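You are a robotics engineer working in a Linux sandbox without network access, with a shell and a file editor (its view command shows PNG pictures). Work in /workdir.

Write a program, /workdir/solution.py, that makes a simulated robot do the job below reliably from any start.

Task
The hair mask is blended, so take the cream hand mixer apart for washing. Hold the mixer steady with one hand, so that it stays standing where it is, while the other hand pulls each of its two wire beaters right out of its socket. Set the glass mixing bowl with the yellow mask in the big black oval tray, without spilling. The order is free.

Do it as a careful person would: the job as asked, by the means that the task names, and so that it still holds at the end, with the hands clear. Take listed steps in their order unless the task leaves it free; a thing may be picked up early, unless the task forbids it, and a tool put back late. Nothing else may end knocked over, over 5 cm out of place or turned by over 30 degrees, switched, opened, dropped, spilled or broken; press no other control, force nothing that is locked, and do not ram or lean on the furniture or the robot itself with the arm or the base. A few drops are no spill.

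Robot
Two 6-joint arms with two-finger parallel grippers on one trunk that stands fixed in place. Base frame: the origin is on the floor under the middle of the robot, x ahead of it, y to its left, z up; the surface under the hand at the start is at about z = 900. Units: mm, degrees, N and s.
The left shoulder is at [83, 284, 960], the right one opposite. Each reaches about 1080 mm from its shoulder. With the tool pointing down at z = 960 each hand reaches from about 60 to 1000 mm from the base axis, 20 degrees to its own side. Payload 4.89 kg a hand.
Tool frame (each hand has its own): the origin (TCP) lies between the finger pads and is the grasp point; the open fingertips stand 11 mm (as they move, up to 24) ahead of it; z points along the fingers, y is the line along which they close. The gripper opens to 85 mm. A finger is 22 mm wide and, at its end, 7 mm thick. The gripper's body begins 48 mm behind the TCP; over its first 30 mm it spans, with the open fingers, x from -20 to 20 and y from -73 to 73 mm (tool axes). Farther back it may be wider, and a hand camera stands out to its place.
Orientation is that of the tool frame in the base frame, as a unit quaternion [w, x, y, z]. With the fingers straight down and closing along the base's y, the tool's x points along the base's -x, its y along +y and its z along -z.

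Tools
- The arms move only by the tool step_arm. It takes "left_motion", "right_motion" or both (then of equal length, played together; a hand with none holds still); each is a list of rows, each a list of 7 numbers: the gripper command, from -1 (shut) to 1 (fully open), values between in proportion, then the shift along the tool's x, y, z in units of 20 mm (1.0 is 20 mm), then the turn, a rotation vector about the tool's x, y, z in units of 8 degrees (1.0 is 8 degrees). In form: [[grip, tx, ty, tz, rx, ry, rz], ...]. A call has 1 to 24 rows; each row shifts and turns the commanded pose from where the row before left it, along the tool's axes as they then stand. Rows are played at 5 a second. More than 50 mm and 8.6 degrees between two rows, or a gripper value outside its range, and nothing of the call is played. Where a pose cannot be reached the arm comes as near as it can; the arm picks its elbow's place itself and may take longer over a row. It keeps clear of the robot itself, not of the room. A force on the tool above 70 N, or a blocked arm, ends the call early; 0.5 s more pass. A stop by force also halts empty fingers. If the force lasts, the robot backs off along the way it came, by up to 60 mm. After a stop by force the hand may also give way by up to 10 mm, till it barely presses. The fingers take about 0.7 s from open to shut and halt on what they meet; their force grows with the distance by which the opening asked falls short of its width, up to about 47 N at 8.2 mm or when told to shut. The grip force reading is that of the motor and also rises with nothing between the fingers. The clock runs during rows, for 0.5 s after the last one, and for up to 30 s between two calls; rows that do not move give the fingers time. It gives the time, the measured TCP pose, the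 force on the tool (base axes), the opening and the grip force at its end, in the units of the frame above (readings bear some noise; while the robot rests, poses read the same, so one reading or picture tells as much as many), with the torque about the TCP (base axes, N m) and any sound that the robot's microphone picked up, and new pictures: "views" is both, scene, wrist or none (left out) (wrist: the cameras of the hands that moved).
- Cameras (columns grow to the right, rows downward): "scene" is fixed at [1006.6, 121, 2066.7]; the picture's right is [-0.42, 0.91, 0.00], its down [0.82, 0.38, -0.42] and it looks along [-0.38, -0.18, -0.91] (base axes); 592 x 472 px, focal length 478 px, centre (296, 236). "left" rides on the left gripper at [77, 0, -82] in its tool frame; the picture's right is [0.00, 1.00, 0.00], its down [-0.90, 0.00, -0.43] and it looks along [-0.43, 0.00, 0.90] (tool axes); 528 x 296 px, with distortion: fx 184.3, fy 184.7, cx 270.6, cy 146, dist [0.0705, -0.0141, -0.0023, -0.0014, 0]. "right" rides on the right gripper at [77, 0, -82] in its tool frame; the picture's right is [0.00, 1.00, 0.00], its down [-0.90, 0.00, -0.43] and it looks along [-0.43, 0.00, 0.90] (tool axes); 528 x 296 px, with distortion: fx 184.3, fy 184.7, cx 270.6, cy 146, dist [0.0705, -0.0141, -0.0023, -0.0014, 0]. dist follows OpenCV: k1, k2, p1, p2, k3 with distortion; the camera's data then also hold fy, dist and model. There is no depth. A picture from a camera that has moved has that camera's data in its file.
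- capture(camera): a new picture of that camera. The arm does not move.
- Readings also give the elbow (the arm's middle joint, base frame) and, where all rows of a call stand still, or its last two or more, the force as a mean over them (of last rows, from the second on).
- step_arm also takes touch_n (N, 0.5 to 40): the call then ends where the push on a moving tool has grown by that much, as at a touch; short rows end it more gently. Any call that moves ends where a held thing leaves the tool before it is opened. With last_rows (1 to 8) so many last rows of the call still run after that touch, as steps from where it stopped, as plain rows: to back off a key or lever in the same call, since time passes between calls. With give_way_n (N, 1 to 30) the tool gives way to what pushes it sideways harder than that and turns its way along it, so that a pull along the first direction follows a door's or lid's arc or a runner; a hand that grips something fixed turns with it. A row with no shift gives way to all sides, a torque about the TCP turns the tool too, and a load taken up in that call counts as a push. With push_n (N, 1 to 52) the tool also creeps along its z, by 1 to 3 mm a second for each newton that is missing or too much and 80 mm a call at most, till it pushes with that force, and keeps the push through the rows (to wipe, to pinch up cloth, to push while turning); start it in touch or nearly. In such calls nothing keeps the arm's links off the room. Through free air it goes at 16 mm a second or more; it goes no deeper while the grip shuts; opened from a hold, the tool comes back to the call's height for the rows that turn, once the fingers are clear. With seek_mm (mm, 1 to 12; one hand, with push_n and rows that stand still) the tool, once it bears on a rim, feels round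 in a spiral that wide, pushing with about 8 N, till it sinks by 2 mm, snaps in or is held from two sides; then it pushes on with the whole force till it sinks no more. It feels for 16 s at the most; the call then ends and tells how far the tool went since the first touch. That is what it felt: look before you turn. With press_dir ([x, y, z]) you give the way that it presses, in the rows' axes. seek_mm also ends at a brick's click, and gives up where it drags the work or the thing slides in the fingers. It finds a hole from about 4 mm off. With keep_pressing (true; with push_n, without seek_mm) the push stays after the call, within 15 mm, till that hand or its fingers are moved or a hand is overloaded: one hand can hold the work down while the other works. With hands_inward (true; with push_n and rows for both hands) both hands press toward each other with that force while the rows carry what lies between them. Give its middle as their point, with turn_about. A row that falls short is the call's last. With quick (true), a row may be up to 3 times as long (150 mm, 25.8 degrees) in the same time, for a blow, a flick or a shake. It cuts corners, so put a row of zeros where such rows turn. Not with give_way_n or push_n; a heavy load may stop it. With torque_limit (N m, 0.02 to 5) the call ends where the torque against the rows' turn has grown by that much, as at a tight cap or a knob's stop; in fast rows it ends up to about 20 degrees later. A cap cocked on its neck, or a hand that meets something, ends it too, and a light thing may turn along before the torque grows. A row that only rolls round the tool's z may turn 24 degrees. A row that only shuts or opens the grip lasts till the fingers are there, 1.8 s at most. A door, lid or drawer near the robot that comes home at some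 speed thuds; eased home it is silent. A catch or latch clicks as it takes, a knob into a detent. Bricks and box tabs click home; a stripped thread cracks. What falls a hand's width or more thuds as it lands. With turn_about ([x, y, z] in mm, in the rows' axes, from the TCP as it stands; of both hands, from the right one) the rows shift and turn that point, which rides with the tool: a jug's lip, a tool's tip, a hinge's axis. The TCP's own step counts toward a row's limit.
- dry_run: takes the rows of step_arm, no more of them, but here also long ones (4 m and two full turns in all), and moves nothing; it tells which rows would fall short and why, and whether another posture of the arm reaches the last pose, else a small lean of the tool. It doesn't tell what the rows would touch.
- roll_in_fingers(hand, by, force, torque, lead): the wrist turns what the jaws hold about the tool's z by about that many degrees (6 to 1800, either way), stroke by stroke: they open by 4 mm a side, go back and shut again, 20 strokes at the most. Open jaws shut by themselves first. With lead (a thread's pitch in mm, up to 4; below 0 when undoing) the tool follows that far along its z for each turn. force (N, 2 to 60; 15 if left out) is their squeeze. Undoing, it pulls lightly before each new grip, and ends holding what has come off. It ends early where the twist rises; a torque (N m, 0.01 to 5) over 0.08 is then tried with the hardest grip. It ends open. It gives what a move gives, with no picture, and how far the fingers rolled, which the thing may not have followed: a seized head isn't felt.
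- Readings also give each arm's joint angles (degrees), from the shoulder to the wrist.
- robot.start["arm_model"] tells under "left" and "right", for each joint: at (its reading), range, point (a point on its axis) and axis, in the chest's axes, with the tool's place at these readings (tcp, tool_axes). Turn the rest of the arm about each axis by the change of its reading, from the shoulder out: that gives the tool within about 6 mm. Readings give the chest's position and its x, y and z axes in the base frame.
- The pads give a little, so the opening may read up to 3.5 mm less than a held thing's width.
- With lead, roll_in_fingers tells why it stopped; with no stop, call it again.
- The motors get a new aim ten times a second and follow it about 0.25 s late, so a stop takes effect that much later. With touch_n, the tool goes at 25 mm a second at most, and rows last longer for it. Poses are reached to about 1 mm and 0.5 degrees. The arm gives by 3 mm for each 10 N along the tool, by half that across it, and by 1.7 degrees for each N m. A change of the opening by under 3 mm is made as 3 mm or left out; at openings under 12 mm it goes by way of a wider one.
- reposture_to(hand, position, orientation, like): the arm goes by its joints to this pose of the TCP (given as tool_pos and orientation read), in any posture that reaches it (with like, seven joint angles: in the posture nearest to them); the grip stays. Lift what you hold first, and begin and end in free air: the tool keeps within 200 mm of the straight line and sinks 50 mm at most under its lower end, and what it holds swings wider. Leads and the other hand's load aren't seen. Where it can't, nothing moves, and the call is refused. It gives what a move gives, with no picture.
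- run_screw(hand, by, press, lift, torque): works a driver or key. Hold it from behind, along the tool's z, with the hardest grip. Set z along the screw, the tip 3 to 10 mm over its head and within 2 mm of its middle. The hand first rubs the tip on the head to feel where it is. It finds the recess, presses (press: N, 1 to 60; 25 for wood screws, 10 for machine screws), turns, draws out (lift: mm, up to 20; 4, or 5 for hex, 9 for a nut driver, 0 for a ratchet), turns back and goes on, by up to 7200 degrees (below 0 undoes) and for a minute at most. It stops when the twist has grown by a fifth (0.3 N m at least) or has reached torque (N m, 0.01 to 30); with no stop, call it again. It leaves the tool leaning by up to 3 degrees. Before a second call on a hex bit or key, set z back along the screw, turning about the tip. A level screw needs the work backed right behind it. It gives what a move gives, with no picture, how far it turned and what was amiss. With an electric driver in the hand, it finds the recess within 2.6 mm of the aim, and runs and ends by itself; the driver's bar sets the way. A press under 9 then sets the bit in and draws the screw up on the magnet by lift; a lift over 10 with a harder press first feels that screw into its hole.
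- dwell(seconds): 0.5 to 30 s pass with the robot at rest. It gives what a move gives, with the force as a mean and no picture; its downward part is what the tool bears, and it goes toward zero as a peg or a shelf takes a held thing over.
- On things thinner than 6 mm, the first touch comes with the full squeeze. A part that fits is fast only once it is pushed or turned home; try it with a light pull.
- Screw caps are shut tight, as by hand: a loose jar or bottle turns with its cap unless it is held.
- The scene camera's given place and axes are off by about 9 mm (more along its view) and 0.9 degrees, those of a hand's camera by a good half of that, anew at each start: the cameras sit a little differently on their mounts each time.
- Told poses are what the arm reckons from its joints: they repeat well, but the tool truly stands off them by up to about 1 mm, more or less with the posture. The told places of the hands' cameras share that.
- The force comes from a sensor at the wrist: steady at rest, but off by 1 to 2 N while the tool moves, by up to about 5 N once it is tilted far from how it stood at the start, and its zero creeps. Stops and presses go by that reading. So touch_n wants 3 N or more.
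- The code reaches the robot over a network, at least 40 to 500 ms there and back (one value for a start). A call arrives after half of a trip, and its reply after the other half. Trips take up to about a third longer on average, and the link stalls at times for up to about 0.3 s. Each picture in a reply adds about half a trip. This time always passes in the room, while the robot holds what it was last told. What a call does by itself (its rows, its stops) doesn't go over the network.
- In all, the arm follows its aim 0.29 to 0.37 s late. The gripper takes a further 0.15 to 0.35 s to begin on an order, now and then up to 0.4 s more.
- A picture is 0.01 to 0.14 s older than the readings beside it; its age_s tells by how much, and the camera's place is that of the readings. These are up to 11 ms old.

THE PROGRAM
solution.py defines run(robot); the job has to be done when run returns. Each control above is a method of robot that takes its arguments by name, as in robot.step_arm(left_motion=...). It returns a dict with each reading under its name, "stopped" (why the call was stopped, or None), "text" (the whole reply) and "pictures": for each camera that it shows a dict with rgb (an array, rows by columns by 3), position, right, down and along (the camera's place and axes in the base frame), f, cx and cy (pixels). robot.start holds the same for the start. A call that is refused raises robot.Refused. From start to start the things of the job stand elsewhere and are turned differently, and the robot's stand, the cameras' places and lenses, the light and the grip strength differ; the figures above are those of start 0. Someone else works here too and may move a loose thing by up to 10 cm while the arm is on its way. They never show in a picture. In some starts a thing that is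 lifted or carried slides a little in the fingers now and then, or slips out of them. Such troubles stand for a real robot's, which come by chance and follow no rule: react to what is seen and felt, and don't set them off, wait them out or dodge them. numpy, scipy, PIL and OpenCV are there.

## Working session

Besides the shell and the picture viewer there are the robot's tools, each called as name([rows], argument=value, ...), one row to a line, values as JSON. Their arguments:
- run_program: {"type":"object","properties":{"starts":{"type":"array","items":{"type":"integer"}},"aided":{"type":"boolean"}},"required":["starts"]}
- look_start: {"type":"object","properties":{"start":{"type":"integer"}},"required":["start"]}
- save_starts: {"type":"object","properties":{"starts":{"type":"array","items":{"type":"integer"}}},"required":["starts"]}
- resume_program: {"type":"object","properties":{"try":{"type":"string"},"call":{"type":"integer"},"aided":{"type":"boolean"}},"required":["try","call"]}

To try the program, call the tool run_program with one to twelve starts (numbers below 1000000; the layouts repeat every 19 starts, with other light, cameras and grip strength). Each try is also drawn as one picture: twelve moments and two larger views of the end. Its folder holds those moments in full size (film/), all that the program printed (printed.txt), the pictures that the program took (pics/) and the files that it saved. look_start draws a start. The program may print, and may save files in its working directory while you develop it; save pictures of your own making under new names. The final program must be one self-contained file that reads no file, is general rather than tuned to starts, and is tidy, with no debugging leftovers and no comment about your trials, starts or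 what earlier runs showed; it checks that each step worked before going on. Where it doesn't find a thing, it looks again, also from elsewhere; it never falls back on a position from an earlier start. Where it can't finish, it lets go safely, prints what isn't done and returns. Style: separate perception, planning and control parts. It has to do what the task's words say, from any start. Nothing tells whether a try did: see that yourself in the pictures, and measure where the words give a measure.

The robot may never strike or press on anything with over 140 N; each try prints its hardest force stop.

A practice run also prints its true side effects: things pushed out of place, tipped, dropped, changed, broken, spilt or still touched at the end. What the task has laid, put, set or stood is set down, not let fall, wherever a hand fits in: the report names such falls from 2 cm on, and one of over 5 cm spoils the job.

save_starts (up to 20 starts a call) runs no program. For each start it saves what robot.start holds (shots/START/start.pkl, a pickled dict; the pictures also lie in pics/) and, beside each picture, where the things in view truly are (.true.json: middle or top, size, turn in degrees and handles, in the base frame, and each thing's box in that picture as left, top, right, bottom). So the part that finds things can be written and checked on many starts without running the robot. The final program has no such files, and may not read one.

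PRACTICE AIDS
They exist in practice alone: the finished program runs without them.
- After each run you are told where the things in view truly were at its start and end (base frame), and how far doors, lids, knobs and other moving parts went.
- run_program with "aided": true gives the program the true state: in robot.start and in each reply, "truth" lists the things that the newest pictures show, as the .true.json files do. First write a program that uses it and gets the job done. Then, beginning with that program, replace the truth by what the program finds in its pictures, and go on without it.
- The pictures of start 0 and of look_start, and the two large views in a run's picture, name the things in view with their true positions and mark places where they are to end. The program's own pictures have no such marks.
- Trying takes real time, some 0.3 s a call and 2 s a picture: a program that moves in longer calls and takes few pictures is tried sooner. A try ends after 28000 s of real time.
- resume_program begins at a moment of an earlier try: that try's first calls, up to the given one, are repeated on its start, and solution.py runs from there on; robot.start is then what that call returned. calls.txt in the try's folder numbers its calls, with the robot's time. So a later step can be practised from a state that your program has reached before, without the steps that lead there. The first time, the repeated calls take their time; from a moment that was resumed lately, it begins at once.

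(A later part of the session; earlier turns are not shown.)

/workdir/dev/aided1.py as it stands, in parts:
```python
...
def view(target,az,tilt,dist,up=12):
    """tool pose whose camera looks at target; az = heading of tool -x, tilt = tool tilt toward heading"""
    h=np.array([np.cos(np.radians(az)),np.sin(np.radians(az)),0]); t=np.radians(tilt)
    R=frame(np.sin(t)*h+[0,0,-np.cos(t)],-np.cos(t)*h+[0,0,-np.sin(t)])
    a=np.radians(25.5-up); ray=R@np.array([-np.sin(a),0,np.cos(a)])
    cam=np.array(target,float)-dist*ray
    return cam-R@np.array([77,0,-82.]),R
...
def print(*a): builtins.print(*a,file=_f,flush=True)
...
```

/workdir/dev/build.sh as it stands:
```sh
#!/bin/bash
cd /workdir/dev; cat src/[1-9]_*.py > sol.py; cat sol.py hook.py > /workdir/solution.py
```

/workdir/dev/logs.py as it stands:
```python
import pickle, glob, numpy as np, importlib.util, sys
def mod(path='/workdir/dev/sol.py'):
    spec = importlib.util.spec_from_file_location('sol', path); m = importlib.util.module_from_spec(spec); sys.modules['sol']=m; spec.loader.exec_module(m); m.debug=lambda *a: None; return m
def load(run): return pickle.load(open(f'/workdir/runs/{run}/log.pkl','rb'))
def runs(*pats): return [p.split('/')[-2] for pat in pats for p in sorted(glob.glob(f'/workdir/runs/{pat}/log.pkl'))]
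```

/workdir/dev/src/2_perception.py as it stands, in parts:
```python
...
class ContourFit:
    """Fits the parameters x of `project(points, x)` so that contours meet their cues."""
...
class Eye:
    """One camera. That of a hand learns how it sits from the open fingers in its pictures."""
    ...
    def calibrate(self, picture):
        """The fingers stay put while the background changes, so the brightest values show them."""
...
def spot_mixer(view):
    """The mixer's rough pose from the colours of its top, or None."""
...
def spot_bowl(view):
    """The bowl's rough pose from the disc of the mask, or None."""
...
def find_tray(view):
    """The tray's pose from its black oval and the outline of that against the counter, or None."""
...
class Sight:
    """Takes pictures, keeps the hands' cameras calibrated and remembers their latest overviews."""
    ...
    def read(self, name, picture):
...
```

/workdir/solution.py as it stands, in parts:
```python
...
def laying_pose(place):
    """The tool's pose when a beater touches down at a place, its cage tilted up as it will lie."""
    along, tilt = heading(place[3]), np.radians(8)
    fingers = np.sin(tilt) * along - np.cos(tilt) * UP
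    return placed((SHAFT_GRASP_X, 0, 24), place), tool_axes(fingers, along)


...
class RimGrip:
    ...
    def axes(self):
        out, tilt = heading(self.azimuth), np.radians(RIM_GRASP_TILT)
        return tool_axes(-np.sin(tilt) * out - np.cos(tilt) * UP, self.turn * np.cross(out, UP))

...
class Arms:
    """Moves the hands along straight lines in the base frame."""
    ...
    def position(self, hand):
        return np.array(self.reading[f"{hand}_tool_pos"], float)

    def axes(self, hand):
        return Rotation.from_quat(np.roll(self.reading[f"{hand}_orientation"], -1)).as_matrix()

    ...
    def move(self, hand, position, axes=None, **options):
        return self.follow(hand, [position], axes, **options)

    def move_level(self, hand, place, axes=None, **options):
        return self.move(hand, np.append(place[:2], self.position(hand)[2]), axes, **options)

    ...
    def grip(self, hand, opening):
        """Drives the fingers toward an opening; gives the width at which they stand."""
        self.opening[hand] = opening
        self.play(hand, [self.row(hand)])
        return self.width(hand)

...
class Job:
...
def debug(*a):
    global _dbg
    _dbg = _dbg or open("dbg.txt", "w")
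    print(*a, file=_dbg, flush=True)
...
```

```bash
cd /workdir/dev && cat ../shots/5000/pics/000_scene.true.json | head -c 900; echo; cat > t8.py <<'E'
from logs import *
import json,time,os
from multiprocessing import Pool
np.set_printoptions(precision=1, suppress=True, linewidth=220)
S=mod()
def one(n):
    st=pickle.load(open(f'/workdir/shots/{n}/start.pkl','rb'))
    T={}
    for c in ('scene','left','right'):
        j=json.load(open(f'/workdir/shots/{n}/pics/000_{c}.true.json'))
        for t in (j if isinstance(j,list) else j.get('things',j.get('truth',[]))): T[t['name']]=t
    sup=[]; ref=S.ContourFit.refine
    def r(self,*a,**k):
        o=ref(self,*a,**k); sup.append(o[1].mean()); return o
    S.ContourFit.refine=r
    out=f'{n}'
    t0=time.process_time()
    for h in ('left','right'):
        e=S.Eye(); sup.clear(); e.calibrate(st['pictures'][h]); ss=sorted(set(np.round(sup,2)))
        out+=f' {h[0]} {ss[-1]:.2f}/{ss[-2] if len(ss)>1 else 0:.2f} {e.mount[:3]}'
    dt=time.process_time()-t0
    class R: start=st
    sight=S.Sight(R,lambda h:85); v=sight.read('scene',st['pictures']['scene'])
    m,b=S.spot_mixer(v),S.spot_bowl(v); sup.clear(); t=S.find_tray(v)
    c=lambda k: np.array(T[k].get('centre',T[k].get('top')))[:2]
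    sock=(c('left beater')+c('right beater'))/2-(0,62)
    out+=f" | mixer {None if m is None else np.append(m[:2]-sock,m[3]-90)} bowl {None if b is None else b[:2]-c('glass mixing bowl')} tray {None if t is None else t[:2]-c('black tray')} {max(sup) if sup else 0:.2f} t {dt:.1f}"
    S.ContourFit.refine=ref
    return out
if __name__=='__main__':
    with Pool(4) as p:
        for o in p.imap(one,sorted(int(x) for x in os.listdir('/workdir/shots') if int(x)>=5000)): print(o)
E
python t8.py
```

```text
{"time_s": 0.0, "things": [{"name": "hand mixer", "centre": [604.0, 167.0, 988.0], "size": [180.0, 102.0, 125.0], "yaw": -88.0, "tilt": 90, "foot_top_z": [898.0, 1078.0], "handles": [[595.0, 119.0, 959.0]], "box": [227, 139, 273, 208]}, {"name": "left mixer spindle", "centre": [574.0, 217.0, 1051.0], "moves": "turns", "axis": [0.0, 1.0, 0.0], "pivot": [574.0, 230.0, 1051.0], "now": -0.0, "shut_open": [0.0, 360.0]}, {"name": "right mixer spindle", "centre": [617.0, 217.0, 1051.0], "moves": "turns", "axis": [0.0, 1.0, 0.0], "pivot": [617.0, 230.0, 1051.0], "now": 0.0, "shut_open": [0.0, 360.0]}, {"name": "glass mixing bowl", "centre": [662.0, 339.0, 937.0], "size": [169.0, 166.0, 75.0], "yaw": -172.0, "tilt": 0, "foot_top_z": [900.0, 975.0], "box": [226, 80, 294, 144]}, {"name": "black tray", "top": [808.0, -324.0, 904.0], "size": [309.0, 199.0], "yaw": -28.0}, {"name": "left beater", "cen
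5000 l 0.66/0.62 [-0.5  4.4  2.9] r 0.57/0.35 [ 3.  -3.5 -2.9] | mixer [-3.7 -5.   0. ] bowl [-0.4 -3.9] tray [-10.4  -0.9] 0.67 t 1.0
5001 l 0.68/0.39 [ -0.3   1.2 -10.7] r 0.52/0.35 [-1.4  0.2 -2. ] | mixer [11.6  0.4 -1.5] bowl [7.  2.8] tray [19.6 -3.9] 0.62 t 1.0
5002 l 0.67/0.57 [-0.7 -2.7  8. ] r 0.59/0.35 [ 2.   4.8 -3.1] | mixer [12.  -9.1 -0.6] bowl [12.2 -5.8] tray [10.5 -9.6] 0.68 t 1.0
5003 l 0.66/0.48 [-6.1 -2.1 -1. ] r 0.62/0.48 [-3.6  1.1 15. ] | mixer [-0.  -1.3  2.2] bowl [ 2.2 -1.5] tray [1.9 6.4] 0.64 t 1.0
5004 l 0.67/0.50 [-3.1  2.4 -1.2] r 0.45/0.44 [ 5.9  5.1 -7.4] | mixer [-22.9  -6.5   0. ] bowl [-17.8  -8. ] tray [-25.4  -2.4] 0.67 t 0.8
5005 l 0.75/0.60 [-0.1  0.8 -6. ] r 0.49/0.41 [-1.8 -6.7  8.1] | mixer [14.8 11.   1.1] bowl [15.9 17.3] tray [16.  19.1] 0.67 t 0.8
5006 l 0.69/0.59 [ 2.2 -7.   1.3] r 0.56/0.46 [ 5.5  3.6 10.1] | mixer [-0.2 -7.2  0.4] bowl [-1.4 -4. ] tray [-6.4  1.6] 0.64 t 0.8
5007 l 0.59/0.44 [ 5.4  2.6 -4.6] r 0.61/0.35 [ 5.  -0.  16.2] | mixer [-14.2 -13.6   0.5] bowl [-15.7 -12.7] tray [-13.9  -6.1] 0.66 t 0.8
5008 l 0.71/0.33 [ 1.5  1.9 -3.6] r 0.57/0.47 [-1.8  1.3  7.1] | mixer [-12.6  -2.9   2. ] bowl [-9.1 -3.9] tray [-16.6   0.5] 0.67 t 0.9
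5009 l 0.62/0.41 [ 4.6 -6.1 -0.5] r 0.58/0.36 [ 1.8 -3.3 -9.8] | mixer [ 6.5 14.   0. ] bowl [ 2.5 14.3] tray [-0.2 35.1] 0.47 t 0.8
5010 l 0.68/0.36 [ 5.3 -3.   6.5] r 0.55/0.54 [-1.   1.8 -2.8] | mixer [-16.5  -4.4   1.7] bowl [-16.   -0.8] tray [-7.  -8.3] 0.67 t 0.8
5011 l 0.70/0.40 [-2.6  4.2 -0.6] r 0.57/0.48 [-5.6  1.2  8.3] | mixer [2.6 0.5 3.7] bowl [6.6 4.6] tray [13.5  3.9] 0.67 t 0.8
5012 l 0.65/0.38 [-1.9 -0.5  7.3] r 0.56/0.36 [1.2 1.9 3.3] | mixer [  4.  -10.3   0.5] bowl [ 6.9 -7.8] tray [  6.3 -13. ] 0.69 t 0.8
5013 l 0.71/0.39 [ -3.8   1.  -11.8] r 0.58/0.47 [3.3 3.3 2.4] | mixer [ 1.7 19.3  0.7] bowl [ 6.  24.5] tray [ 2.2 22.6] 0.68 t 0.8
5014 l 0.69/0.68 [-0.2  4.1 -6.6] r 0.51/0.50 [-2.1  4.1 -7.3] | mixer [-13.5   1.9   0. ] bowl [-12.1   8.6] tray [-14.2  -1.4] 0.63 t 0.8
5015 l 0.68/0.44 [0.  0.7 7.7] r 0.57/0.31 [-0.5  1.1 -1.2] | mixer [17.8  9.  -0.6] bowl [26.  11.5] tray [ 6.1 11.6] 0.68 t 0.9
5016 l 0.69/0.40 [ 1.  -1.9 -4. ] r 0.56/0.48 [ 1.2 -5.5 11.7] | mixer [-0.8 -5.6  1.8] bowl [ 4.5 -7.8] tray [-4.3 -9.9] 0.67 t 0.9
5017 l 0.71/0.38 [ 0.7 -3.8 -6.4] r 0.57/0.36 [-0.1 -6.1  2.6] | mixer [-7.2 -1.1  1. ] bowl [-4.1  3.7] tray [-11.8  -3.6] 0.69 t 0.8
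5018 l 0.75/0.53 [1.5 4.9 0.1] r 0.58/0.50 [-2.3 -2.1 -7.4] | mixer [10.2 26.   1.1] bowl [15.8 37.2] tray [17.5 20.7] 0.66 t 0.8
5019 l 0.65/0.41 [-1.8 -2.6  4.7] r 0.57/0.40 [1.1 2.5 0.7] | mixer [-0.6 -1.3 -0.3] bowl [ 3.4 -2.2] tray [-10.9  11.1] 0.56 t 0.8
5020 l 0.65/0.38 [4.6 1.2 3.4] r 0.54/0.39 [ 0.5 -5.1  7.4] | mixer [-18.4 -16.7   1.9] bowl [-23.7 -16.8] tray [-14.1  -8.8] 0.69 t 0.8
5021 l 0.68/0.41 [ 1.6 -0.9  7.5] r 0.59/0.50 [ 0.9 -2.4  8. ] | mixer [-11.1   7.7   1.3] bowl [-4.8  9.2] tray [-10.6   7.9] 0.69 t 0.8
5022 l 0.61/0.45 [-3.3 -3.6  0.6] r 0.54/0.49 [ 0.2 -3.2  8.2] | mixer [-8.1 21.4  2.5] bowl [-7.6 25.6] tray [ 2.9 36.6] 0.55 t 0.8
5023 l 0.70/0.40 [ 1.7 -0.6  3.1] r 0.59/0.33 [-4.1  1.4 -2.4] | mixer [-0.4  5.9 -3.3] bowl [-5.2  8.9] tray [-5.1 12.5] 0.68 t 0.8
5024 l 0.68/0.44 [ 1.  -0.9 -3.7] r 0.52/0.33 [ 4.2  0.7 -5. ] | mixer [ -6.3 -14.7  -0.9] bowl [ -5.8 -16.9] tray [-10.5  -5.4] 0.62 t 0.8
5025 l 0.61/0.42 [-0.8  5.4 17.8] r 0.55/0.46 [ 4.3 -2.6 -1.1] | mixer [-9.2  2.5 -0.5] bowl [-7.6  4.7] tray [-13.9   6.9] 0.67 t 0.8
5026 l 0.70/0.50 [ 4.6 -0.2  1.4] r 0.57/0.34 [-1.8 -1.3 -2.3] | mixer [-0.3 -0.2 -1.7] bowl [-3.3  4.3] tray [ 4.2 -2.8] 0.66 t 0.8
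5027 l 0.67/0.38 [1.9 3.7 2.6] r 0.56/0.55 [ 1.  -6.3  1.7] | mixer [-33.4 -14.5   1.5] bowl [-30.2 -15.5] tray [-36.3 -23.9] 0.57 t 0.9
5028 l 0.68/0.43 [ 0.9 -5.3 -1.3] r 0.56/0.46 [1.3 1.1 2.2] | mixer [-3.1  1.7  5. ] bowl [-3.5  1.8] tray [-11.  10.] 0.64 t 0.8
5029 l 0.66/0.39 [-1.8  0.3  6.8] r 0.55/0.39 [-5.3  2.2  7.8] | mixer [-21.9  -8.6   8.8] bowl [-4.6 -8.1] tray [2.7 4.7] 0.58 t 0.8
5030 l 0.63/0.36 [ 3.1 -0.1 12.8] r 0.53/0.31 [ 0.5 -3.7  5.2] | mixer [  6.1 -10.2   1.2] bowl [  9.7 -15. ] tray [ 7.5 -4.1] 0.65 t 0.8
5031 l 0.63/0.39 [ 0.7 -2.4  0.1] r 0.58/0.46 [ 2.8 -2.1  6.8] | mixer [  8.8 -10.2  -5. ] bowl [ 5.  -6.8] tray [ -1.5 -17.5] 0.57 t 0.8
5032 l 0.67/0.41 [-6.6 -4.9  7.7] r 0.53/0.39 [ 1.5 -0.7  7.3] | mixer [-18.3   1.9   2.5] bowl [-20.7   7.3] tray [-16.6  -0.1] 0.66 t 0.9
5033 l 0.71/0.36 [ 0.4 -3.7  6.1] r 0.55/0.33 [4.1 1.5 5.4] | mixer [ 0.9 -0.8 -0.6] bowl [ 0.5 -2.4] tray [5.1 4.8] 0.68 t 0.9
5034 l 0.68/0.67 [3.3 2.  0.1] r 0.55/0.34 [-3.5 -0.6  3.5] | mixer [-26.5 -11.1   0.4] bowl [-29.4 -13.8] tray [-26.1  -0.5] 0.61 t 0.8
5035 l 0.57/0.38 [-3.6 -4.3 12.8] r 0.56/0.35 [-0.5 -2.6 -3. ] | mixer [ -7.9 -12.4   1.9] bowl [ -6. -15.] tray [ -8.9 -12.3] 0.69 t 0.8
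5036 l 0.70/0.39 [-2.4 -1.9  7.2] r 0.56/0.36 [-4.7 -0.3 -3.7] | mixer [  9.1 -18.    0.3] bowl [ 11.6 -17.5] tray [  2.4 -11.8] 0.64 t 0.8
5037 l 0.67/0.43 [-4.6 -7.6  7.1] r 0.57/0.51 [-2.3  0.6  1.5] | mixer [ 10.5 -12.1   0. ] bowl [  8.9 -11.8] tray [15.  -1.3] 0.62 t 0.9
5038 l 0.66/0.36 [-0.8  3.  11.8] r 0.56/0.55 [-2.5 -2.5  6. ] | mixer [ 14.4 -28.4  -1.2] bowl [ 10. -30.] tray [ 13.7 -21.2] 0.62 t 0.8
5039 l 0.74/0.39 [ 1.5 -0.3  3.2] r 0.55/0.35 [1.2 5.3 4.5] | mixer [ 4.4 11.6  1.9] bowl [10.3 13.6] tray [10.6 17.7] 0.58 t 0.8
5040 l 0.65/0.45 [0.8 2.3 0.4] r 0.58/0.39 [ 1.2  5.7 -3.7] | mixer [ -7.4 -19.8   1.3] bowl [ -5.  -20.4] tray [ -5.3 -20.1] 0.68 t 0.8
5041 l 0.63/0.37 [ 0.2 -1.3 -4.1] r 0.56/0.36 [ 1.6 -0.  11.2] | mixer [ 9.1  5.2 -1.7] bowl [10.6  5. ] tray [ 9.1 12. ] 0.66 t 0.8
5042 l 0.65/0.39 [ 0.4 -2.  -0.6] r 0.54/0.49 [-1.  -2.2 -1. ] | mixer [-3.9 -4.8 -0.5] bowl [ 2.3 -7.1] tray [-12.7   0.4] 0.58 t 0.9
5043 l 0.77/0.50 [-0.3 -0.3  1.9] r 0.53/0.36 [ 1.9 -1.7  6. ] | mixer [12.4 -2.1 -1.4] bowl [14.1 -3.4] tray [-5.8  1.3] 0.64 t 0.8
5044 l 0.68/0.35 [-2.   3.5 -1. ] r 0.54/0.34 [-4.8 -1.9 -2.5] | mixer [-2.5 18.4  1.4] bowl [ 5.2 22.1] tray [-5.4 20.1] 0.66 t 0.8
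5045 l 0.68/0.54 [ 1.9 -0.8  8.5] r 0.55/0.38 [ 5.3  5.5 13.1] | mixer [-10.7 -11.1  -2.5] bowl [-14.2  -7.9] tray [-18.7  -9.2] 0.61 t 0.9
5046 l 0.62/0.57 [-1.7 -2.5 -0.1] r 0.61/0.47 [-0.9 -3.7  9.6] | mixer [-9.6  5.3 -1.1] bowl [-6.1 10. ] tray [-14.2   7.4] 0.68 t 0.8
5047 l 0.61/0.43 [ 0.6 -1.5 10. ] r 0.58/0.47 [-3.1  1.1  9.4] | mixer [ 13.4 -25.1   0.7] bowl [ 12.8 -25.3] tray [ 16.2 -20.3] 0.70 t 0.8
5048 l 0.61/0.52 [-0.8 -1.7  0.7] r 0.61/0.50 [ 3.5 -0.   8.6] | mixer [2.9 2.5 2.2] bowl [8.1 5.4] tray [2.3 5.6] 0.65 t 0.9
5049 l 0.69/0.68 [ 0.7 -5.8 -7.1] r 0.56/0.50 [ 4.1 -1.5  9. ] | mixer [-1.7  7.6  1. ] bowl [5.4 9.7] tray [-0.1 11.9] 0.67 t 0.8
5050 l 0.63/0.39 [ 4.8 -3.5 -4.2] r 0.52/0.37 [-2.5  1.1  0.3] | mixer [ -0.4 -17.1   0.2] bowl [  3.1 -16.8] tray [  2.9 -14. ] 0.68 t 0.8
5051 l 0.74/0.71 [0.1 4.2 3.2] r 0.56/0.43 [-1.2  0.7  1.1] | mixer [-10.7 -14.    0.7] bowl [ -8.6 -17.4] tray [-16.9  -5.8] 0.64 t 0.8
5052 l 0.68/0.38 [2.6 4.2 0.6] r 0.59/0.52 [-1.4  2.8 -9.1] | mixer [-4.  -4.8  1.1] bowl [-1.3 -2.7] tray [ 5.  -5.1] 0.67 t 0.8
5053 l 0.67/0.48 [-3.3 -0.2  8.9] r 0.55/0.43 [ 1.4  3.2 -0.7] | mixer [  5.8 -14.7   4.4] bowl [ 14.8 -16. ] tray [ 15.8 -15.2] 0.68 t 0.8
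5054 l 0.67/0.47 [3.6 3.7 0.1] r 0.59/0.34 [ 1.1  2.1 -4.2] | mixer [ 10.5 -19.9  -3.6] bowl [  7.3 -22.9] tray [  1.4 -14. ] 0.67 t 0.8
5055 l 0.77/0.72 [1.2 0.2 2.1] r 0.58/0.44 [2.4 2.6 1.8] | mixer [-22.2  -2.2   0.2] bowl [-25.    0.6] tray [-23.7  -2.5] 0.69 t 0.9
5056 l 0.66/0.51 [-4.2 -0.7  1.7] r 0.56/0.37 [ 2.1 -2.7  1.4] | mixer [ 2.7 25.9  2.5] bowl [ 8.5 32.5] tray [ 2.6 25.2] 0.62 t 0.9
5057 l 0.68/0.39 [-9.9  0.4 10.3] r 0.53/0.38 [-0.7 -4.5 -1.2] | mixer [ 26.2 -18.6   2.3] bowl [ 33.8 -20. ] tray [ 36.5 -11.8] 0.68 t 0.9
5058 l 0.73/0.37 [-0.9  0.4  1.7] r 0.61/0.51 [ 0.5 -6.8 -0.7] | mixer [-4.6  3.5 -0.2] bowl [-2.   1.5] tray [-14.5   4.4] 0.64 t 0.9
5059 l 0.64/0.63 [-2.2 -3.5  6.7] r 0.56/0.32 [-0.4  0.9 10.7] | mixer [-4.4 -7.3 -1.8] bowl [-7.2 -7.6] tray [-11.6  -2.3] 0.65 t 0.9
```

```bash
cd /workdir/dev && cat > mkfaults.py <<'E'
import pickle,sys
plan=dict(a.split('=') for a in sys.argv[1:])
keys={}
for n,f in plan.items():
    st=pickle.load(open(f'/workdir/shots/{n}/start.pkl','rb'))
    keys[tuple(round(float(v),1) for v in st['pictures']['scene']['position'])]=f
src='''
_FAULTS = %r
_run2 = run
def _once(name, owner, fn, nth=1):
    f = getattr(owner, name); n = [0]
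    def g(*a, **k):
        n[0] += 1
        if n[0] == nth:
            debug("FAULT in", name); return fn(f, *a, **k)
        return f(*a, **k)
    setattr(owner, name, g)
def run(robot):
    fault = _FAULTS.get(tuple(round(float(v), 1) for v in robot.start["pictures"]["scene"]["position"]))
    debug("fault", fault)
    if fault == "guess":
        def a(f, self, hand): self.mixer.pose = self.mixer.pose + (70, -70, 0, 25); return f(self, hand)
        def b(f, self, hand): self.bowl = self.bowl + (-70, 70, 0, 0); return f(self, hand)
        _once("inspect_mixer", Job, a); _once("inspect_bowl", Job, b)
    if fault == "late":
        def a(f, self, hand): self.mixer.pose = self.mixer.pose + (60, -40, 0, 0); return f(self, hand)
        def b(f, self, hand, grip): self.bowl = self.bowl + (-50, 40, 0, 0); return f(self, hand, grip)
        _once("hold_mixer", Job, a); _once("grasp_bowl", Job, b)
    if fault in ("slipout", "sliphigh"):
        f0 = Arms.follow; n = [0]
        def g(self, hand, points, axes=None, stride=45, **o):
            if stride == 28:
                n[0] += 1
                if n[0] == (3 if fault == "slipout" else 7):
                    debug("FAULT slip"); k = len(points) // 2 + 1
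                    f0(self, hand, points[:k], axes, stride); self.grip(hand, 30); self.opening[hand] = 30
                    self.move(hand, self.position(hand) - 25 * self.axes(hand)[:, 2]); self.grip(hand, 0); return False
            return f0(self, hand, points, axes, stride, **o)
        Arms.follow = g
    if fault == "relay":
        f0 = Arms.reaches
        Arms.reaches = lambda self, hand, points, axes: False if hand == "right" and points[0][1] > 270 else f0(self, hand, points, axes)
    if fault == "noscene":
        for name in ("spot_mixer", "spot_bowl", "find_tray"):
            globals()[name] = (lambda f: lambda view: None if view.picture["position"][2] > 1800 else f(view))(globals()[name])
    if fault == "miss":
        def a(f, self, hand, side): return f(self, hand, side + 19 * np.sign(side))
        _once("grasp_shaft", Job, a, 2)
    if fault == "tray":
        def a(f, self): return True
        _once("tray_has_moved", Job, a)
    if fault == "weak":
        f0 = Job.pull; n = [0]
        def g(self, hand):
            n[0] += 1
            if n[0] == 1: debug("FAULT no pull"); return False
            return f0(self, hand)
        Job.pull = g
    if fault == "beater":
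        def a(f, self, hand, place):
            self.arms.move_level(hand, laying_pose(place)[0]); self.arms.grip(hand, 30); self.arms.grip(hand, 0); return f(self, hand, place)
        _once("lower_beater", Job, a)
    _run2(robot)
''' % keys
open('/workdir/solution.py','a').write(src)
E
./build.sh && python mkfaults.py 5000=guess 5001=late 5002=slipout 5003=relay 5004=noscene 5005=miss 5006=tray 5007=weak 5008=beater && python -c "import ast;ast.parse(open('/workdir/solution.py').read())"
```

```text
(no output)
```

run_program(starts=[5000,5001,5002,5003,5004,5005,5006,5007,5008], aided=true)

```text
start 5000: the program ran to its end; ended at 153 s after 94 calls; force stops 0; side effects: none; picture: runs/015_start5000/film.png
truly, at the start (base frame, mm): hand mixer middle [604.0, 167.0, 988.0], turned -88.0 degrees; left mixer spindle middle [574.0, 217.0, 1051.0], turned to -0.0 degrees (shut 0.0, open 360.0); right mixer spindle middle [617.0, 217.0, 1051.0], turned to 0.0 degrees (shut 0.0, open 360.0); glass mixing bowl middle [662.0, 339.0, 937.0], turned -172.0 degrees; black tray top [808.0, -324.0, 904.0], turned -28.0 degrees; left beater middle [574.0, 292.0, 1051.0], turned 90.0 degrees; right beater middle [617.0, 292.0, 1051.0], turned 90.0 degrees; green lid of the storage pot middle [605.0, 535.0, 962.0], turned -84.0 degrees; white storage pot middle [605.0, 535.0, 933.0], turned -84.0 degrees; mixer eject button middle [595.0, 103.0, 1044.0], slid to -0.0 (shut 0.0, open 7.0); mixer speed slider middle [592.0, 101.0, 1001.0], slid to -0.0 (shut 0.0, open 24.0); spoon middle [635.0, 705.0, 909.0], turned -82.0 degrees; brown lid of the conditioner jar middle [840.0, 423.0, 987.0], turned 120.0 degrees; jar of deep conditioner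 middle [840.0, 423.0, 945.0], turned 120.0 degrees; silicone spatula middle [568.0, 810.0, 906.0], turned -87.0 degrees; comb middle [360.0, -310.0, 902.0], turned -95.0 degrees
truly, at the end (base frame, mm): hand mixer middle [603.0, 169.0, 988.0], turned -90.0 degrees; left mixer spindle middle [573.0, 219.0, 1051.0], turned to -0.0 degrees (shut 0.0, open 360.0); right mixer spindle middle [616.0, 219.0, 1051.0], turned to 0.0 degrees (shut 0.0, open 360.0); glass mixing bowl middle [802.0, -323.0, 941.0], turned -171.0 degrees; black tray top [808.0, -324.0, 904.0], turned -28.0 degrees; left beater middle [371.0, 511.0, 912.0], turned -15.0 degrees; right beater middle [448.0, 572.0, 912.0], turned -160.0 degrees; green lid of the storage pot middle [605.0, 535.0, 962.0], turned -84.0 degrees; white storage pot middle [605.0, 535.0, 933.0], turned -84.0 degrees; silicone spatula middle [568.0, 810.0, 906.0], turned -87.0 degrees; spoon middle [635.0, 705.0, 909.0], turned -82.0 degrees; comb middle [360.0, -310.0, 902.0], turned -95.0 degrees
truly, parts that move: left mixer spindle turns from 0 (shut) to 360 (open) degrees: -0 at the start, -0 to -0 on the way, -0 at the end; right mixer spindle turns from 0 (shut) to 360 (open) degrees: 0 at the start, 0 to 0 on the way, 0 at the end; mixer eject button slides from 0 (shut) to 7 (open) mm: -0 at the start, -0 to -0 on the way, -0 at the end; mixer speed slider slides from 0 (shut) to 24 (open) mm: -0 at the start, -0 to -0 on the way, -0 at the end

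start 5001: the program ran to its end; ended at 255 s after 153 calls; force stops 0; side effects: none; picture: runs/015_start5001/film.png
truly, at the start (base frame, mm): hand mixer middle [554.0, 167.0, 988.0], turned -88.0 degrees; glass mixing bowl middle [546.0, 357.0, 937.0], turned 8.0 degrees; black tray top [758.0, -324.0, 904.0], turned -28.0 degrees; left beater middle [524.0, 292.0, 1051.0], turned 90.0 degrees; right beater middle [567.0, 292.0, 1051.0], turned 90.0 degrees; mixer eject button middle [545.0, 103.0, 1044.0], slid to -0.0 (shut 0.0, open 7.0); mixer speed slider middle [542.0, 101.0, 1001.0], slid to -0.0 (shut 0.0, open 24.0); green lid of the storage pot middle [555.0, 535.0, 962.0], turned -84.0 degrees; white storage pot middle [555.0, 535.0, 933.0], turned -84.0 degrees; comb middle [310.0, -310.0, 902.0], turned -95.0 degrees
truly, at the end (base frame, mm): hand mixer middle [555.0, 167.0, 988.0], turned -89.0 degrees; left mixer spindle middle [524.0, 217.0, 1051.0], turned to 0.0 degrees (shut 0.0, open 360.0); right mixer spindle middle [567.0, 217.0, 1051.0], turned to -0.0 degrees (shut 0.0, open 360.0); glass mixing bowl middle [780.0, -330.0, 941.0], turned 11.0 degrees; black tray top [758.0, -324.0, 904.0], turned -28.0 degrees; green lid of the storage pot middle [555.0, 535.0, 962.0], turned -84.0 degrees; right beater middle [398.0, 563.0, 912.0], turned -161.0 degrees; left beater middle [320.0, 513.0, 912.0], turned -17.0 degrees; white storage pot middle [555.0, 535.0, 933.0], turned -84.0 degrees; spoon middle [585.0, 705.0, 909.0], turned -82.0 degrees; silicone spatula middle [518.0, 810.0, 906.0], turned -87.0 degrees; comb middle [310.0, -310.0, 902.0], turned -95.0 degrees
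truly, parts that move: mixer eject button slides from 0 (shut) to 7 (open) mm: -0 at the start, -0 to -0 on the way, -0 at the end; mixer speed slider slides from 0 (shut) to 24 (open) mm: -0 at the start, -0 to -0 on the way, -0 at the end; left mixer spindle turns from 0 (shut) to 360 (open) degrees: -0 at the start, -0 to -0 on the way, 0 at the end; right mixer spindle turns from 0 (shut) to 360 (open) degrees: 0 at the start, 0 to 0 on the way, -0 at the end

start 5002: the program ran to its end; ended at 205 s after 114 calls; force stops 0; side effects: none; picture: runs/015_start5002/film.png
truly, at the start (base frame, mm): hand mixer middle [604.0, 117.0, 988.0], turned -88.0 degrees; glass mixing bowl middle [654.0, 310.0, 937.0], turned 172.0 degrees; black tray top [808.0, -374.0, 904.0], turned -28.0 degrees; left beater middle [574.0, 242.0, 1051.0], turned 90.0 degrees; right beater middle [617.0, 242.0, 1051.0], turned 90.0 degrees; green lid of the storage pot middle [605.0, 485.0, 962.0], turned -84.0 degrees; white storage pot middle [605.0, 485.0, 933.0], turned -84.0 degrees; mixer eject button middle [595.0, 53.0, 1044.0], slid to -0.0 (shut 0.0, open 7.0); mixer speed slider middle [592.0, 51.0, 1001.0], slid to -0.0 (shut 0.0, open 24.0)
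truly, at the end (base frame, mm): hand mixer middle [603.0, 118.0, 988.0], turned -89.0 degrees; left mixer spindle middle [572.0, 168.0, 1051.0], turned to -0.0 degrees (shut 0.0, open 360.0); right mixer spindle middle [615.0, 168.0, 1051.0], turned to 0.0 degrees (shut 0.0, open 360.0); glass mixing bowl middle [820.0, -380.0, 941.0], turned 170.0 degrees; black tray top [808.0, -374.0, 904.0], turned -28.0 degrees; right beater middle [448.0, 525.0, 912.0], turned -161.0 degrees; left beater middle [375.0, 462.0, 912.0], turned -17.0 degrees; green lid of the storage pot middle [605.0, 485.0, 962.0], turned -84.0 degrees; white storage pot middle [605.0, 485.0, 933.0], turned -84.0 degrees; comb middle [360.0, -360.0, 902.0], turned -95.0 degrees; silicone spatula middle [568.0, 760.0, 906.0], turned -87.0 degrees; spoon middle [635.0, 655.0, 909.0], turned -82.0 degrees
truly, parts that move: mixer eject button slides from 0 (shut) to 7 (open) mm: -0 at the start, -0 to -0 on the way, -0 at the end; mixer speed slider slides from 0 (shut) to 24 (open) mm: -0 at the start, -0 to -0 on the way, -0 at the end; left mixer spindle turns from 0 (shut) to 360 (open) degrees: -0 at the start, -0 to -0 on the way, -0 at the end; right mixer spindle turns from 0 (shut) to 360 (open) degrees: 0 at the start, 0 to 0 on the way, 0 at the end; microwave door turns from 0 (shut) to 100 (open) degrees: 0 at the start, 0 to 0 on the way, 0 at the end

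start 5003: the program ran to its end; ended at 358 s after 216 calls; force stops 0; side effects: none; picture: runs/015_start5003/film.png
truly, at the start (base frame, mm): hand mixer middle [554.0, 167.0, 988.0], turned -88.0 degrees; glass mixing bowl middle [622.0, 348.0, 937.0], turned 92.0 degrees; black tray top [758.0, -324.0, 904.0], turned -28.0 degrees; left beater middle [524.0, 292.0, 1051.0], turned 90.0 degrees; right beater middle [567.0, 292.0, 1051.0], turned 90.0 degrees; mixer eject button middle [545.0, 103.0, 1044.0], slid to -0.0 (shut 0.0, open 7.0); mixer speed slider middle [542.0, 101.0, 1001.0], slid to -0.0 (shut 0.0, open 24.0); green lid of the storage pot middle [555.0, 535.0, 962.0], turned -84.0 degrees; white storage pot middle [555.0, 535.0, 933.0], turned -84.0 degrees; brown lid of the conditioner jar middle [790.0, 423.0, 987.0], turned 120.0 degrees
truly, at the end (base frame, mm): hand mixer middle [554.0, 167.0, 988.0], turned -89.0 degrees; glass mixing bowl middle [762.0, -314.0, 941.0], turned 91.0 degrees; black tray top [758.0, -324.0, 904.0], turned -28.0 degrees; left beater middle [325.0, 513.0, 912.0], turned -18.0 degrees; green lid of the storage pot middle [555.0, 535.0, 962.0], turned -84.0 degrees; mixer eject button middle [546.0, 103.0, 1044.0], slid to -0.0 (shut 0.0, open 7.0); white storage pot middle [555.0, 535.0, 933.0], turned -84.0 degrees; right beater middle [398.0, 676.0, 912.0], turned -160.0 degrees; comb middle [310.0, -310.0, 902.0], turned -95.0 degrees
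truly, parts that move: mixer eject button slides from 0 (shut) to 7 (open) mm: -0 at the start, -0 to -0 on the way, -0 at the end; mixer speed slider slides from 0 (shut) to 24 (open) mm: -0 at the start, -0 to -0 on the way, -0 at the end; left mixer spindle turns from 0 (shut) to 360 (open) degrees: -0 at the start, -0 to -0 on the way, -0 at the end; right mixer spindle turns from 0 (shut) to 360 (open) degrees: 0 at the start, 0 to 0 on the way, 0 at the end; microwave door turns from 0 (shut) to 100 (open) degrees: 0 at the start, 0 to 0 on the way, 0 at the end

start 5004: the program ran to its end; ended at 232 s after 129 calls; force stops 0; side effects: none; picture: runs/015_start5004/film.png
truly, at the start (base frame, mm): hand mixer middle [554.0, 167.0, 988.0], turned -88.0 degrees; left mixer spindle middle [524.0, 217.0, 1051.0], turned to -0.0 degrees (shut 0.0, open 360.0); right mixer spindle middle [567.0, 217.0, 1051.0], turned to 0.0 degrees (shut 0.0, open 360.0); glass mixing bowl middle [623.0, 351.0, 937.0], turned -87.0 degrees; black tray top [758.0, -324.0, 904.0], turned -28.0 degrees; right beater middle [567.0, 292.0, 1051.0], turned 90.0 degrees; left beater middle [524.0, 292.0, 1051.0], turned 90.0 degrees; green lid of the storage pot middle [555.0, 535.0, 962.0], turned -84.0 degrees; white storage pot middle [555.0, 535.0, 933.0], turned -84.0 degrees; mixer eject button middle [545.0, 103.0, 1044.0], slid to -0.0 (shut 0.0, open 7.0); brown lid of the conditioner jar middle [790.0, 423.0, 987.0], turned 120.0 degrees; mixer speed slider middle [542.0, 101.0, 1001.0], slid to -0.0 (shut 0.0, open 24.0); jar of deep conditioner middle [790.0, 423.0, 945.0], turned 120.0 degrees; spoon middle [585.0, 705.0, 909.0], turned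 -82.0 degrees
truly, at the end (base frame, mm): hand mixer middle [553.0, 168.0, 988.0], turned -90.0 degrees; glass mixing bowl middle [761.0, -327.0, 941.0], turned -90.0 degrees; black tray top [758.0, -324.0, 904.0], turned -28.0 degrees; green lid of the storage pot middle [555.0, 535.0, 962.0], turned -84.0 degrees; right beater middle [397.0, 574.0, 912.0], turned -161.0 degrees; left beater middle [324.0, 512.0, 912.0], turned -17.0 degrees; white storage pot middle [555.0, 535.0, 933.0], turned -84.0 degrees; spoon middle [585.0, 705.0, 909.0], turned -82.0 degrees; silicone spatula middle [518.0, 810.0, 906.0], turned -87.0 degrees; comb middle [310.0, -310.0, 902.0], turned -95.0 degrees
truly, parts that move: left mixer spindle turns from 0 (shut) to 360 (open) degrees: -0 at the start, -0 to -0 on the way, -0 at the end; right mixer spindle turns from 0 (shut) to 360 (open) degrees: 0 at the start, 0 to 0 on the way, 0 at the end; mixer eject button slides from 0 (shut) to 7 (open) mm: -0 at the start, -0 to -0 on the way, -0 at the end; mixer speed slider slides from 0 (shut) to 24 (open) mm: -0 at the start, -0 to -0 on the way, -0 at the end

start 5005: the program ran to its end; ended at 185 s after 110 calls; force stops 0; side effects: none; picture: runs/015_start5005/film.png
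truly, at the start (base frame, mm): hand mixer middle [554.0, 167.0, 988.0], turned -88.0 degrees; left mixer spindle middle [524.0, 217.0, 1051.0], turned to -0.0 degrees (shut 0.0, open 360.0); glass mixing bowl middle [629.0, 342.0, 937.0], turned -94.0 degrees; black tray top [758.0, -324.0, 904.0], turned -28.0 degrees; left beater middle [524.0, 292.0, 1051.0], turned 90.0 degrees; right beater middle [567.0, 292.0, 1051.0], turned 90.0 degrees; mixer eject button middle [545.0, 103.0, 1044.0], slid to -0.0 (shut 0.0, open 7.0); mixer speed slider middle [542.0, 101.0, 1001.0], slid to -0.0 (shut 0.0, open 24.0); green lid of the storage pot middle [555.0, 535.0, 962.0], turned -84.0 degrees; white storage pot middle [555.0, 535.0, 933.0], turned -84.0 degrees; comb middle [310.0, -310.0, 902.0], turned -95.0 degrees; brown lid of the conditioner jar middle [790.0, 423.0, 987.0], turned 120.0 degrees
truly, at the end (base frame, mm): hand mixer middle [554.0, 168.0, 988.0], turned -90.0 degrees; left mixer spindle middle [524.0, 218.0, 1051.0], turned to -0.0 degrees (shut 0.0, open 360.0); right mixer spindle middle [567.0, 218.0, 1051.0], turned to 0.0 degrees (shut 0.0, open 360.0); glass mixing bowl middle [775.0, -301.0, 941.0], turned -91.0 degrees; black tray top [758.0, -324.0, 904.0], turned -28.0 degrees; right beater middle [397.0, 563.0, 912.0], turned -162.0 degrees; green lid of the storage pot middle [555.0, 535.0, 962.0], turned -84.0 degrees; left beater middle [323.0, 513.0, 912.0], turned -17.0 degrees; white storage pot middle [555.0, 535.0, 933.0], turned -84.0 degrees; spoon middle [585.0, 705.0, 909.0], turned -82.0 degrees; silicone spatula middle [518.0, 810.0, 906.0], turned -87.0 degrees; comb middle [310.0, -310.0, 902.0], turned -95.0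 degrees
truly, parts that move: left mixer spindle turns from 0 (shut) to 360 (open) degrees: -0 at the start, -0 to -0 on the way, -0 at the end; mixer eject button slides from 0 (shut) to 7 (open) mm: -0 at the start, -0 to -0 on the way, -0 at the end; mixer speed slider slides from 0 (shut) to 24 (open) mm: -0 at the start, -0 to -0 on the way, -0 at the end; right mixer spindle turns from 0 (shut) to 360 (open) degrees: 0 at the start, 0 to 0 on the way, 0 at the end

start 5006: the program ran to its end; ended at 193 s after 112 calls; force stops 0; side effects: none; picture: runs/015_start5006/film.png
truly, at the start (base frame, mm): hand mixer middle [554.0, 167.0, 988.0], turned -88.0 degrees; left mixer spindle middle [524.0, 217.0, 1051.0], turned to -0.0 degrees (shut 0.0, open 360.0); right mixer spindle middle [567.0, 217.0, 1051.0], turned to 0.0 degrees (shut 0.0, open 360.0); glass mixing bowl middle [554.0, 356.0, 937.0], turned 163.0 degrees; black tray top [758.0, -324.0, 904.0], turned -28.0 degrees; mixer eject button middle [545.0, 103.0, 1044.0], slid to -0.0 (shut 0.0, open 7.0); mixer speed slider middle [542.0, 101.0, 1001.0], slid to -0.0 (shut 0.0, open 24.0); green lid of the storage pot middle [555.0, 535.0, 962.0], turned -84.0 degrees; left beater middle [524.0, 292.0, 1051.0], turned 90.0 degrees; right beater middle [567.0, 292.0, 1051.0], turned 90.0 degrees; white storage pot middle [555.0, 535.0, 933.0], turned -84.0 degrees; spoon middle [585.0, 705.0, 909.0], turned -82.0 degrees; brown lid of the conditioner jar middle [790.0, 423.0, 987.0], turned 120.0 degrees; silicone spatula middle [518.0, 810.0, 906.0], turned -87.0 degrees; jar of deep conditioner middle [790.0, 423.0, 945.0], turned 120.0 degrees; measuring jug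 middle [765.0, 725.0, 972.0], turned -125.0 degrees
truly, at the end (base frame, mm): hand mixer middle [552.0, 167.0, 988.0], turned -90.0 degrees; left mixer spindle middle [522.0, 218.0, 1051.0], turned to -0.0 degrees (shut 0.0, open 360.0); right mixer spindle middle [565.0, 217.0, 1051.0], turned to 0.0 degrees (shut 0.0, open 360.0); glass mixing bowl middle [754.0, -320.0, 941.0], turned 164.0 degrees; black tray top [758.0, -324.0, 904.0], turned -28.0 degrees; green lid of the storage pot middle [555.0, 535.0, 962.0], turned -84.0 degrees; left beater middle [324.0, 513.0, 912.0], turned -18.0 degrees; right beater middle [389.0, 677.0, 912.0], turned -160.0 degrees; white storage pot middle [555.0, 535.0, 933.0], turned -84.0 degrees; spoon middle [585.0, 705.0, 909.0], turned -82.0 degrees; silicone spatula middle [518.0, 810.0, 906.0], turned -87.0 degrees; comb middle [310.0, -310.0, 902.0], turned -95.0 degrees
truly, parts that move: left mixer spindle turns from 0 (shut) to 360 (open) degrees: -0 at the start, -0 to -0 on the way, -0 at the end; right mixer spindle turns from 0 (shut) to 360 (open) degrees: 0 at the start, 0 to 0 on the way, 0 at the end; mixer eject button slides from 0 (shut) to 7 (open) mm: -0 at the start, -0 to -0 on the way, -0 at the end; mixer speed slider slides from 0 (shut) to 24 (open) mm: -0 at the start, -0 to -0 on the way, -0 at the end; microwave door turns from 0 (shut) to 100 (open) degrees: 0 at the start, 0 to 0 on the way, 0 at the end

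start 5007: the program ran to its end; ended at 215 s after 108 calls; force stops 0; side effects: none; picture: runs/015_start5007/film.png
truly, at the start (base frame, mm): hand mixer middle [554.0, 167.0, 988.0], turned -88.0 degrees; glass mixing bowl middle [591.0, 347.0, 937.0], turned -95.0 degrees; black tray top [758.0, -324.0, 904.0], turned -28.0 degrees; left beater middle [524.0, 292.0, 1051.0], turned 90.0 degrees; right beater middle [567.0, 292.0, 1051.0], turned 90.0 degrees; mixer eject button middle [545.0, 103.0, 1044.0], slid to -0.0 (shut 0.0, open 7.0); mixer speed slider middle [542.0, 101.0, 1001.0], slid to -0.0 (shut 0.0, open 24.0); green lid of the storage pot middle [555.0, 535.0, 962.0], turned -84.0 degrees; white storage pot middle [555.0, 535.0, 933.0], turned -84.0 degrees
truly, at the end (base frame, mm): hand mixer middle [551.0, 167.0, 988.0], turned -90.0 degrees; left mixer spindle middle [521.0, 217.0, 1051.0], turned to 0.0 degrees (shut 0.0, open 360.0); right mixer spindle middle [564.0, 217.0, 1051.0], turned to -0.0 degrees (shut 0.0, open 360.0); glass mixing bowl middle [750.0, -330.0, 941.0], turned -94.0 degrees; black tray top [758.0, -324.0, 904.0], turned -28.0 degrees; green lid of the storage pot middle [555.0, 535.0, 962.0], turned -84.0 degrees; left beater middle [324.0, 520.0, 912.0], turned -19.0 degrees; right beater middle [401.0, 688.0, 912.0], turned -162.0 degrees; white storage pot middle [555.0, 535.0, 933.0], turned -84.0 degrees; spoon middle [585.0, 705.0, 909.0], turned -82.0 degrees; silicone spatula middle [518.0, 810.0, 906.0], turned -87.0 degrees; comb middle [310.0, -310.0, 902.0], turned -95.0 degrees
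truly, parts that move: mixer eject button slides from 0 (shut) to 7 (open) mm: -0 at the start, -0 to -0 on the way, -0 at the end; mixer speed slider slides from 0 (shut) to 24 (open) mm: -0 at the start, -0 to -0 on the way, -0 at the end; left mixer spindle turns from 0 (shut) to 360 (open) degrees: -0 at the start, -0 to -0 on the way, 0 at the end; right mixer spindle turns from 0 (shut) to 360 (open) degrees: 0 at the start, 0 to 0 on the way, -0 at the end

start 5008: the program ran to its end; ended at 273 s after 131 calls; force stops 0; side effects: none; picture: runs/015_start5008/film.png
truly, at the start (base frame, mm): hand mixer middle [554.0, 117.0, 988.0], turned -88.0 degrees; glass mixing bowl middle [488.0, 330.0, 937.0], turned 87.0 degrees; black tray top [758.0, -374.0, 904.0], turned -28.0 degrees; left beater middle [524.0, 242.0, 1051.0], turned 90.0 degrees; right beater middle [567.0, 242.0, 1051.0], turned 90.0 degrees; mixer eject button middle [545.0, 53.0, 1044.0], slid to -0.0 (shut 0.0, open 7.0); mixer speed slider middle [542.0, 51.0, 1001.0], slid to -0.0 (shut 0.0, open 24.0); green lid of the storage pot middle [555.0, 485.0, 962.0], turned -84.0 degrees; white storage pot middle [555.0, 485.0, 933.0], turned -84.0 degrees; brown lid of the conditioner jar middle [790.0, 373.0, 987.0], turned 120.0 degrees
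truly, at the end (base frame, mm): hand mixer middle [555.0, 117.0, 988.0], turned -90.0 degrees; left mixer spindle middle [524.0, 167.0, 1051.0], turned to -0.0 degrees (shut 0.0, open 360.0); right mixer spindle middle [567.0, 167.0, 1051.0], turned to 0.0 degrees (shut 0.0, open 360.0); glass mixing bowl middle [751.0, -372.0, 941.0], turned 90.0 degrees; black tray top [758.0, -374.0, 904.0], turned -28.0 degrees; green lid of the storage pot middle [555.0, 485.0, 962.0], turned -84.0 degrees; left beater middle [364.0, 441.0, 912.0], turned 147.0 degrees; right beater middle [318.0, 453.0, 912.0], turned -162.0 degrees; white storage pot middle [555.0, 485.0, 933.0], turned -84.0 degrees; silicone spatula middle [518.0, 760.0, 906.0], turned -87.0 degrees; spoon middle [585.0, 655.0, 909.0], turned -82.0 degrees; comb middle [310.0, -360.0, 902.0], turned -95.0 degrees
truly, parts that move: mixer eject button slides from 0 (shut) to 7 (open) mm: -0 at the start, -0 to -0 on the way, -0 at the end; mixer speed slider slides from 0 (shut) to 24 (open) mm: -0 at the start, -0 to -0 on the way, -0 at the end; left mixer spindle turns from 0 (shut) to 360 (open) degrees: -0 at the start, -0 to -0 on the way, -0 at the end; right mixer spindle turns from 0 (shut) to 360 (open) degrees: 0 at the start, 0 to 0 on the way, 0 at the end
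A beater slipped out of the fingers after it had come out of its socket.
```

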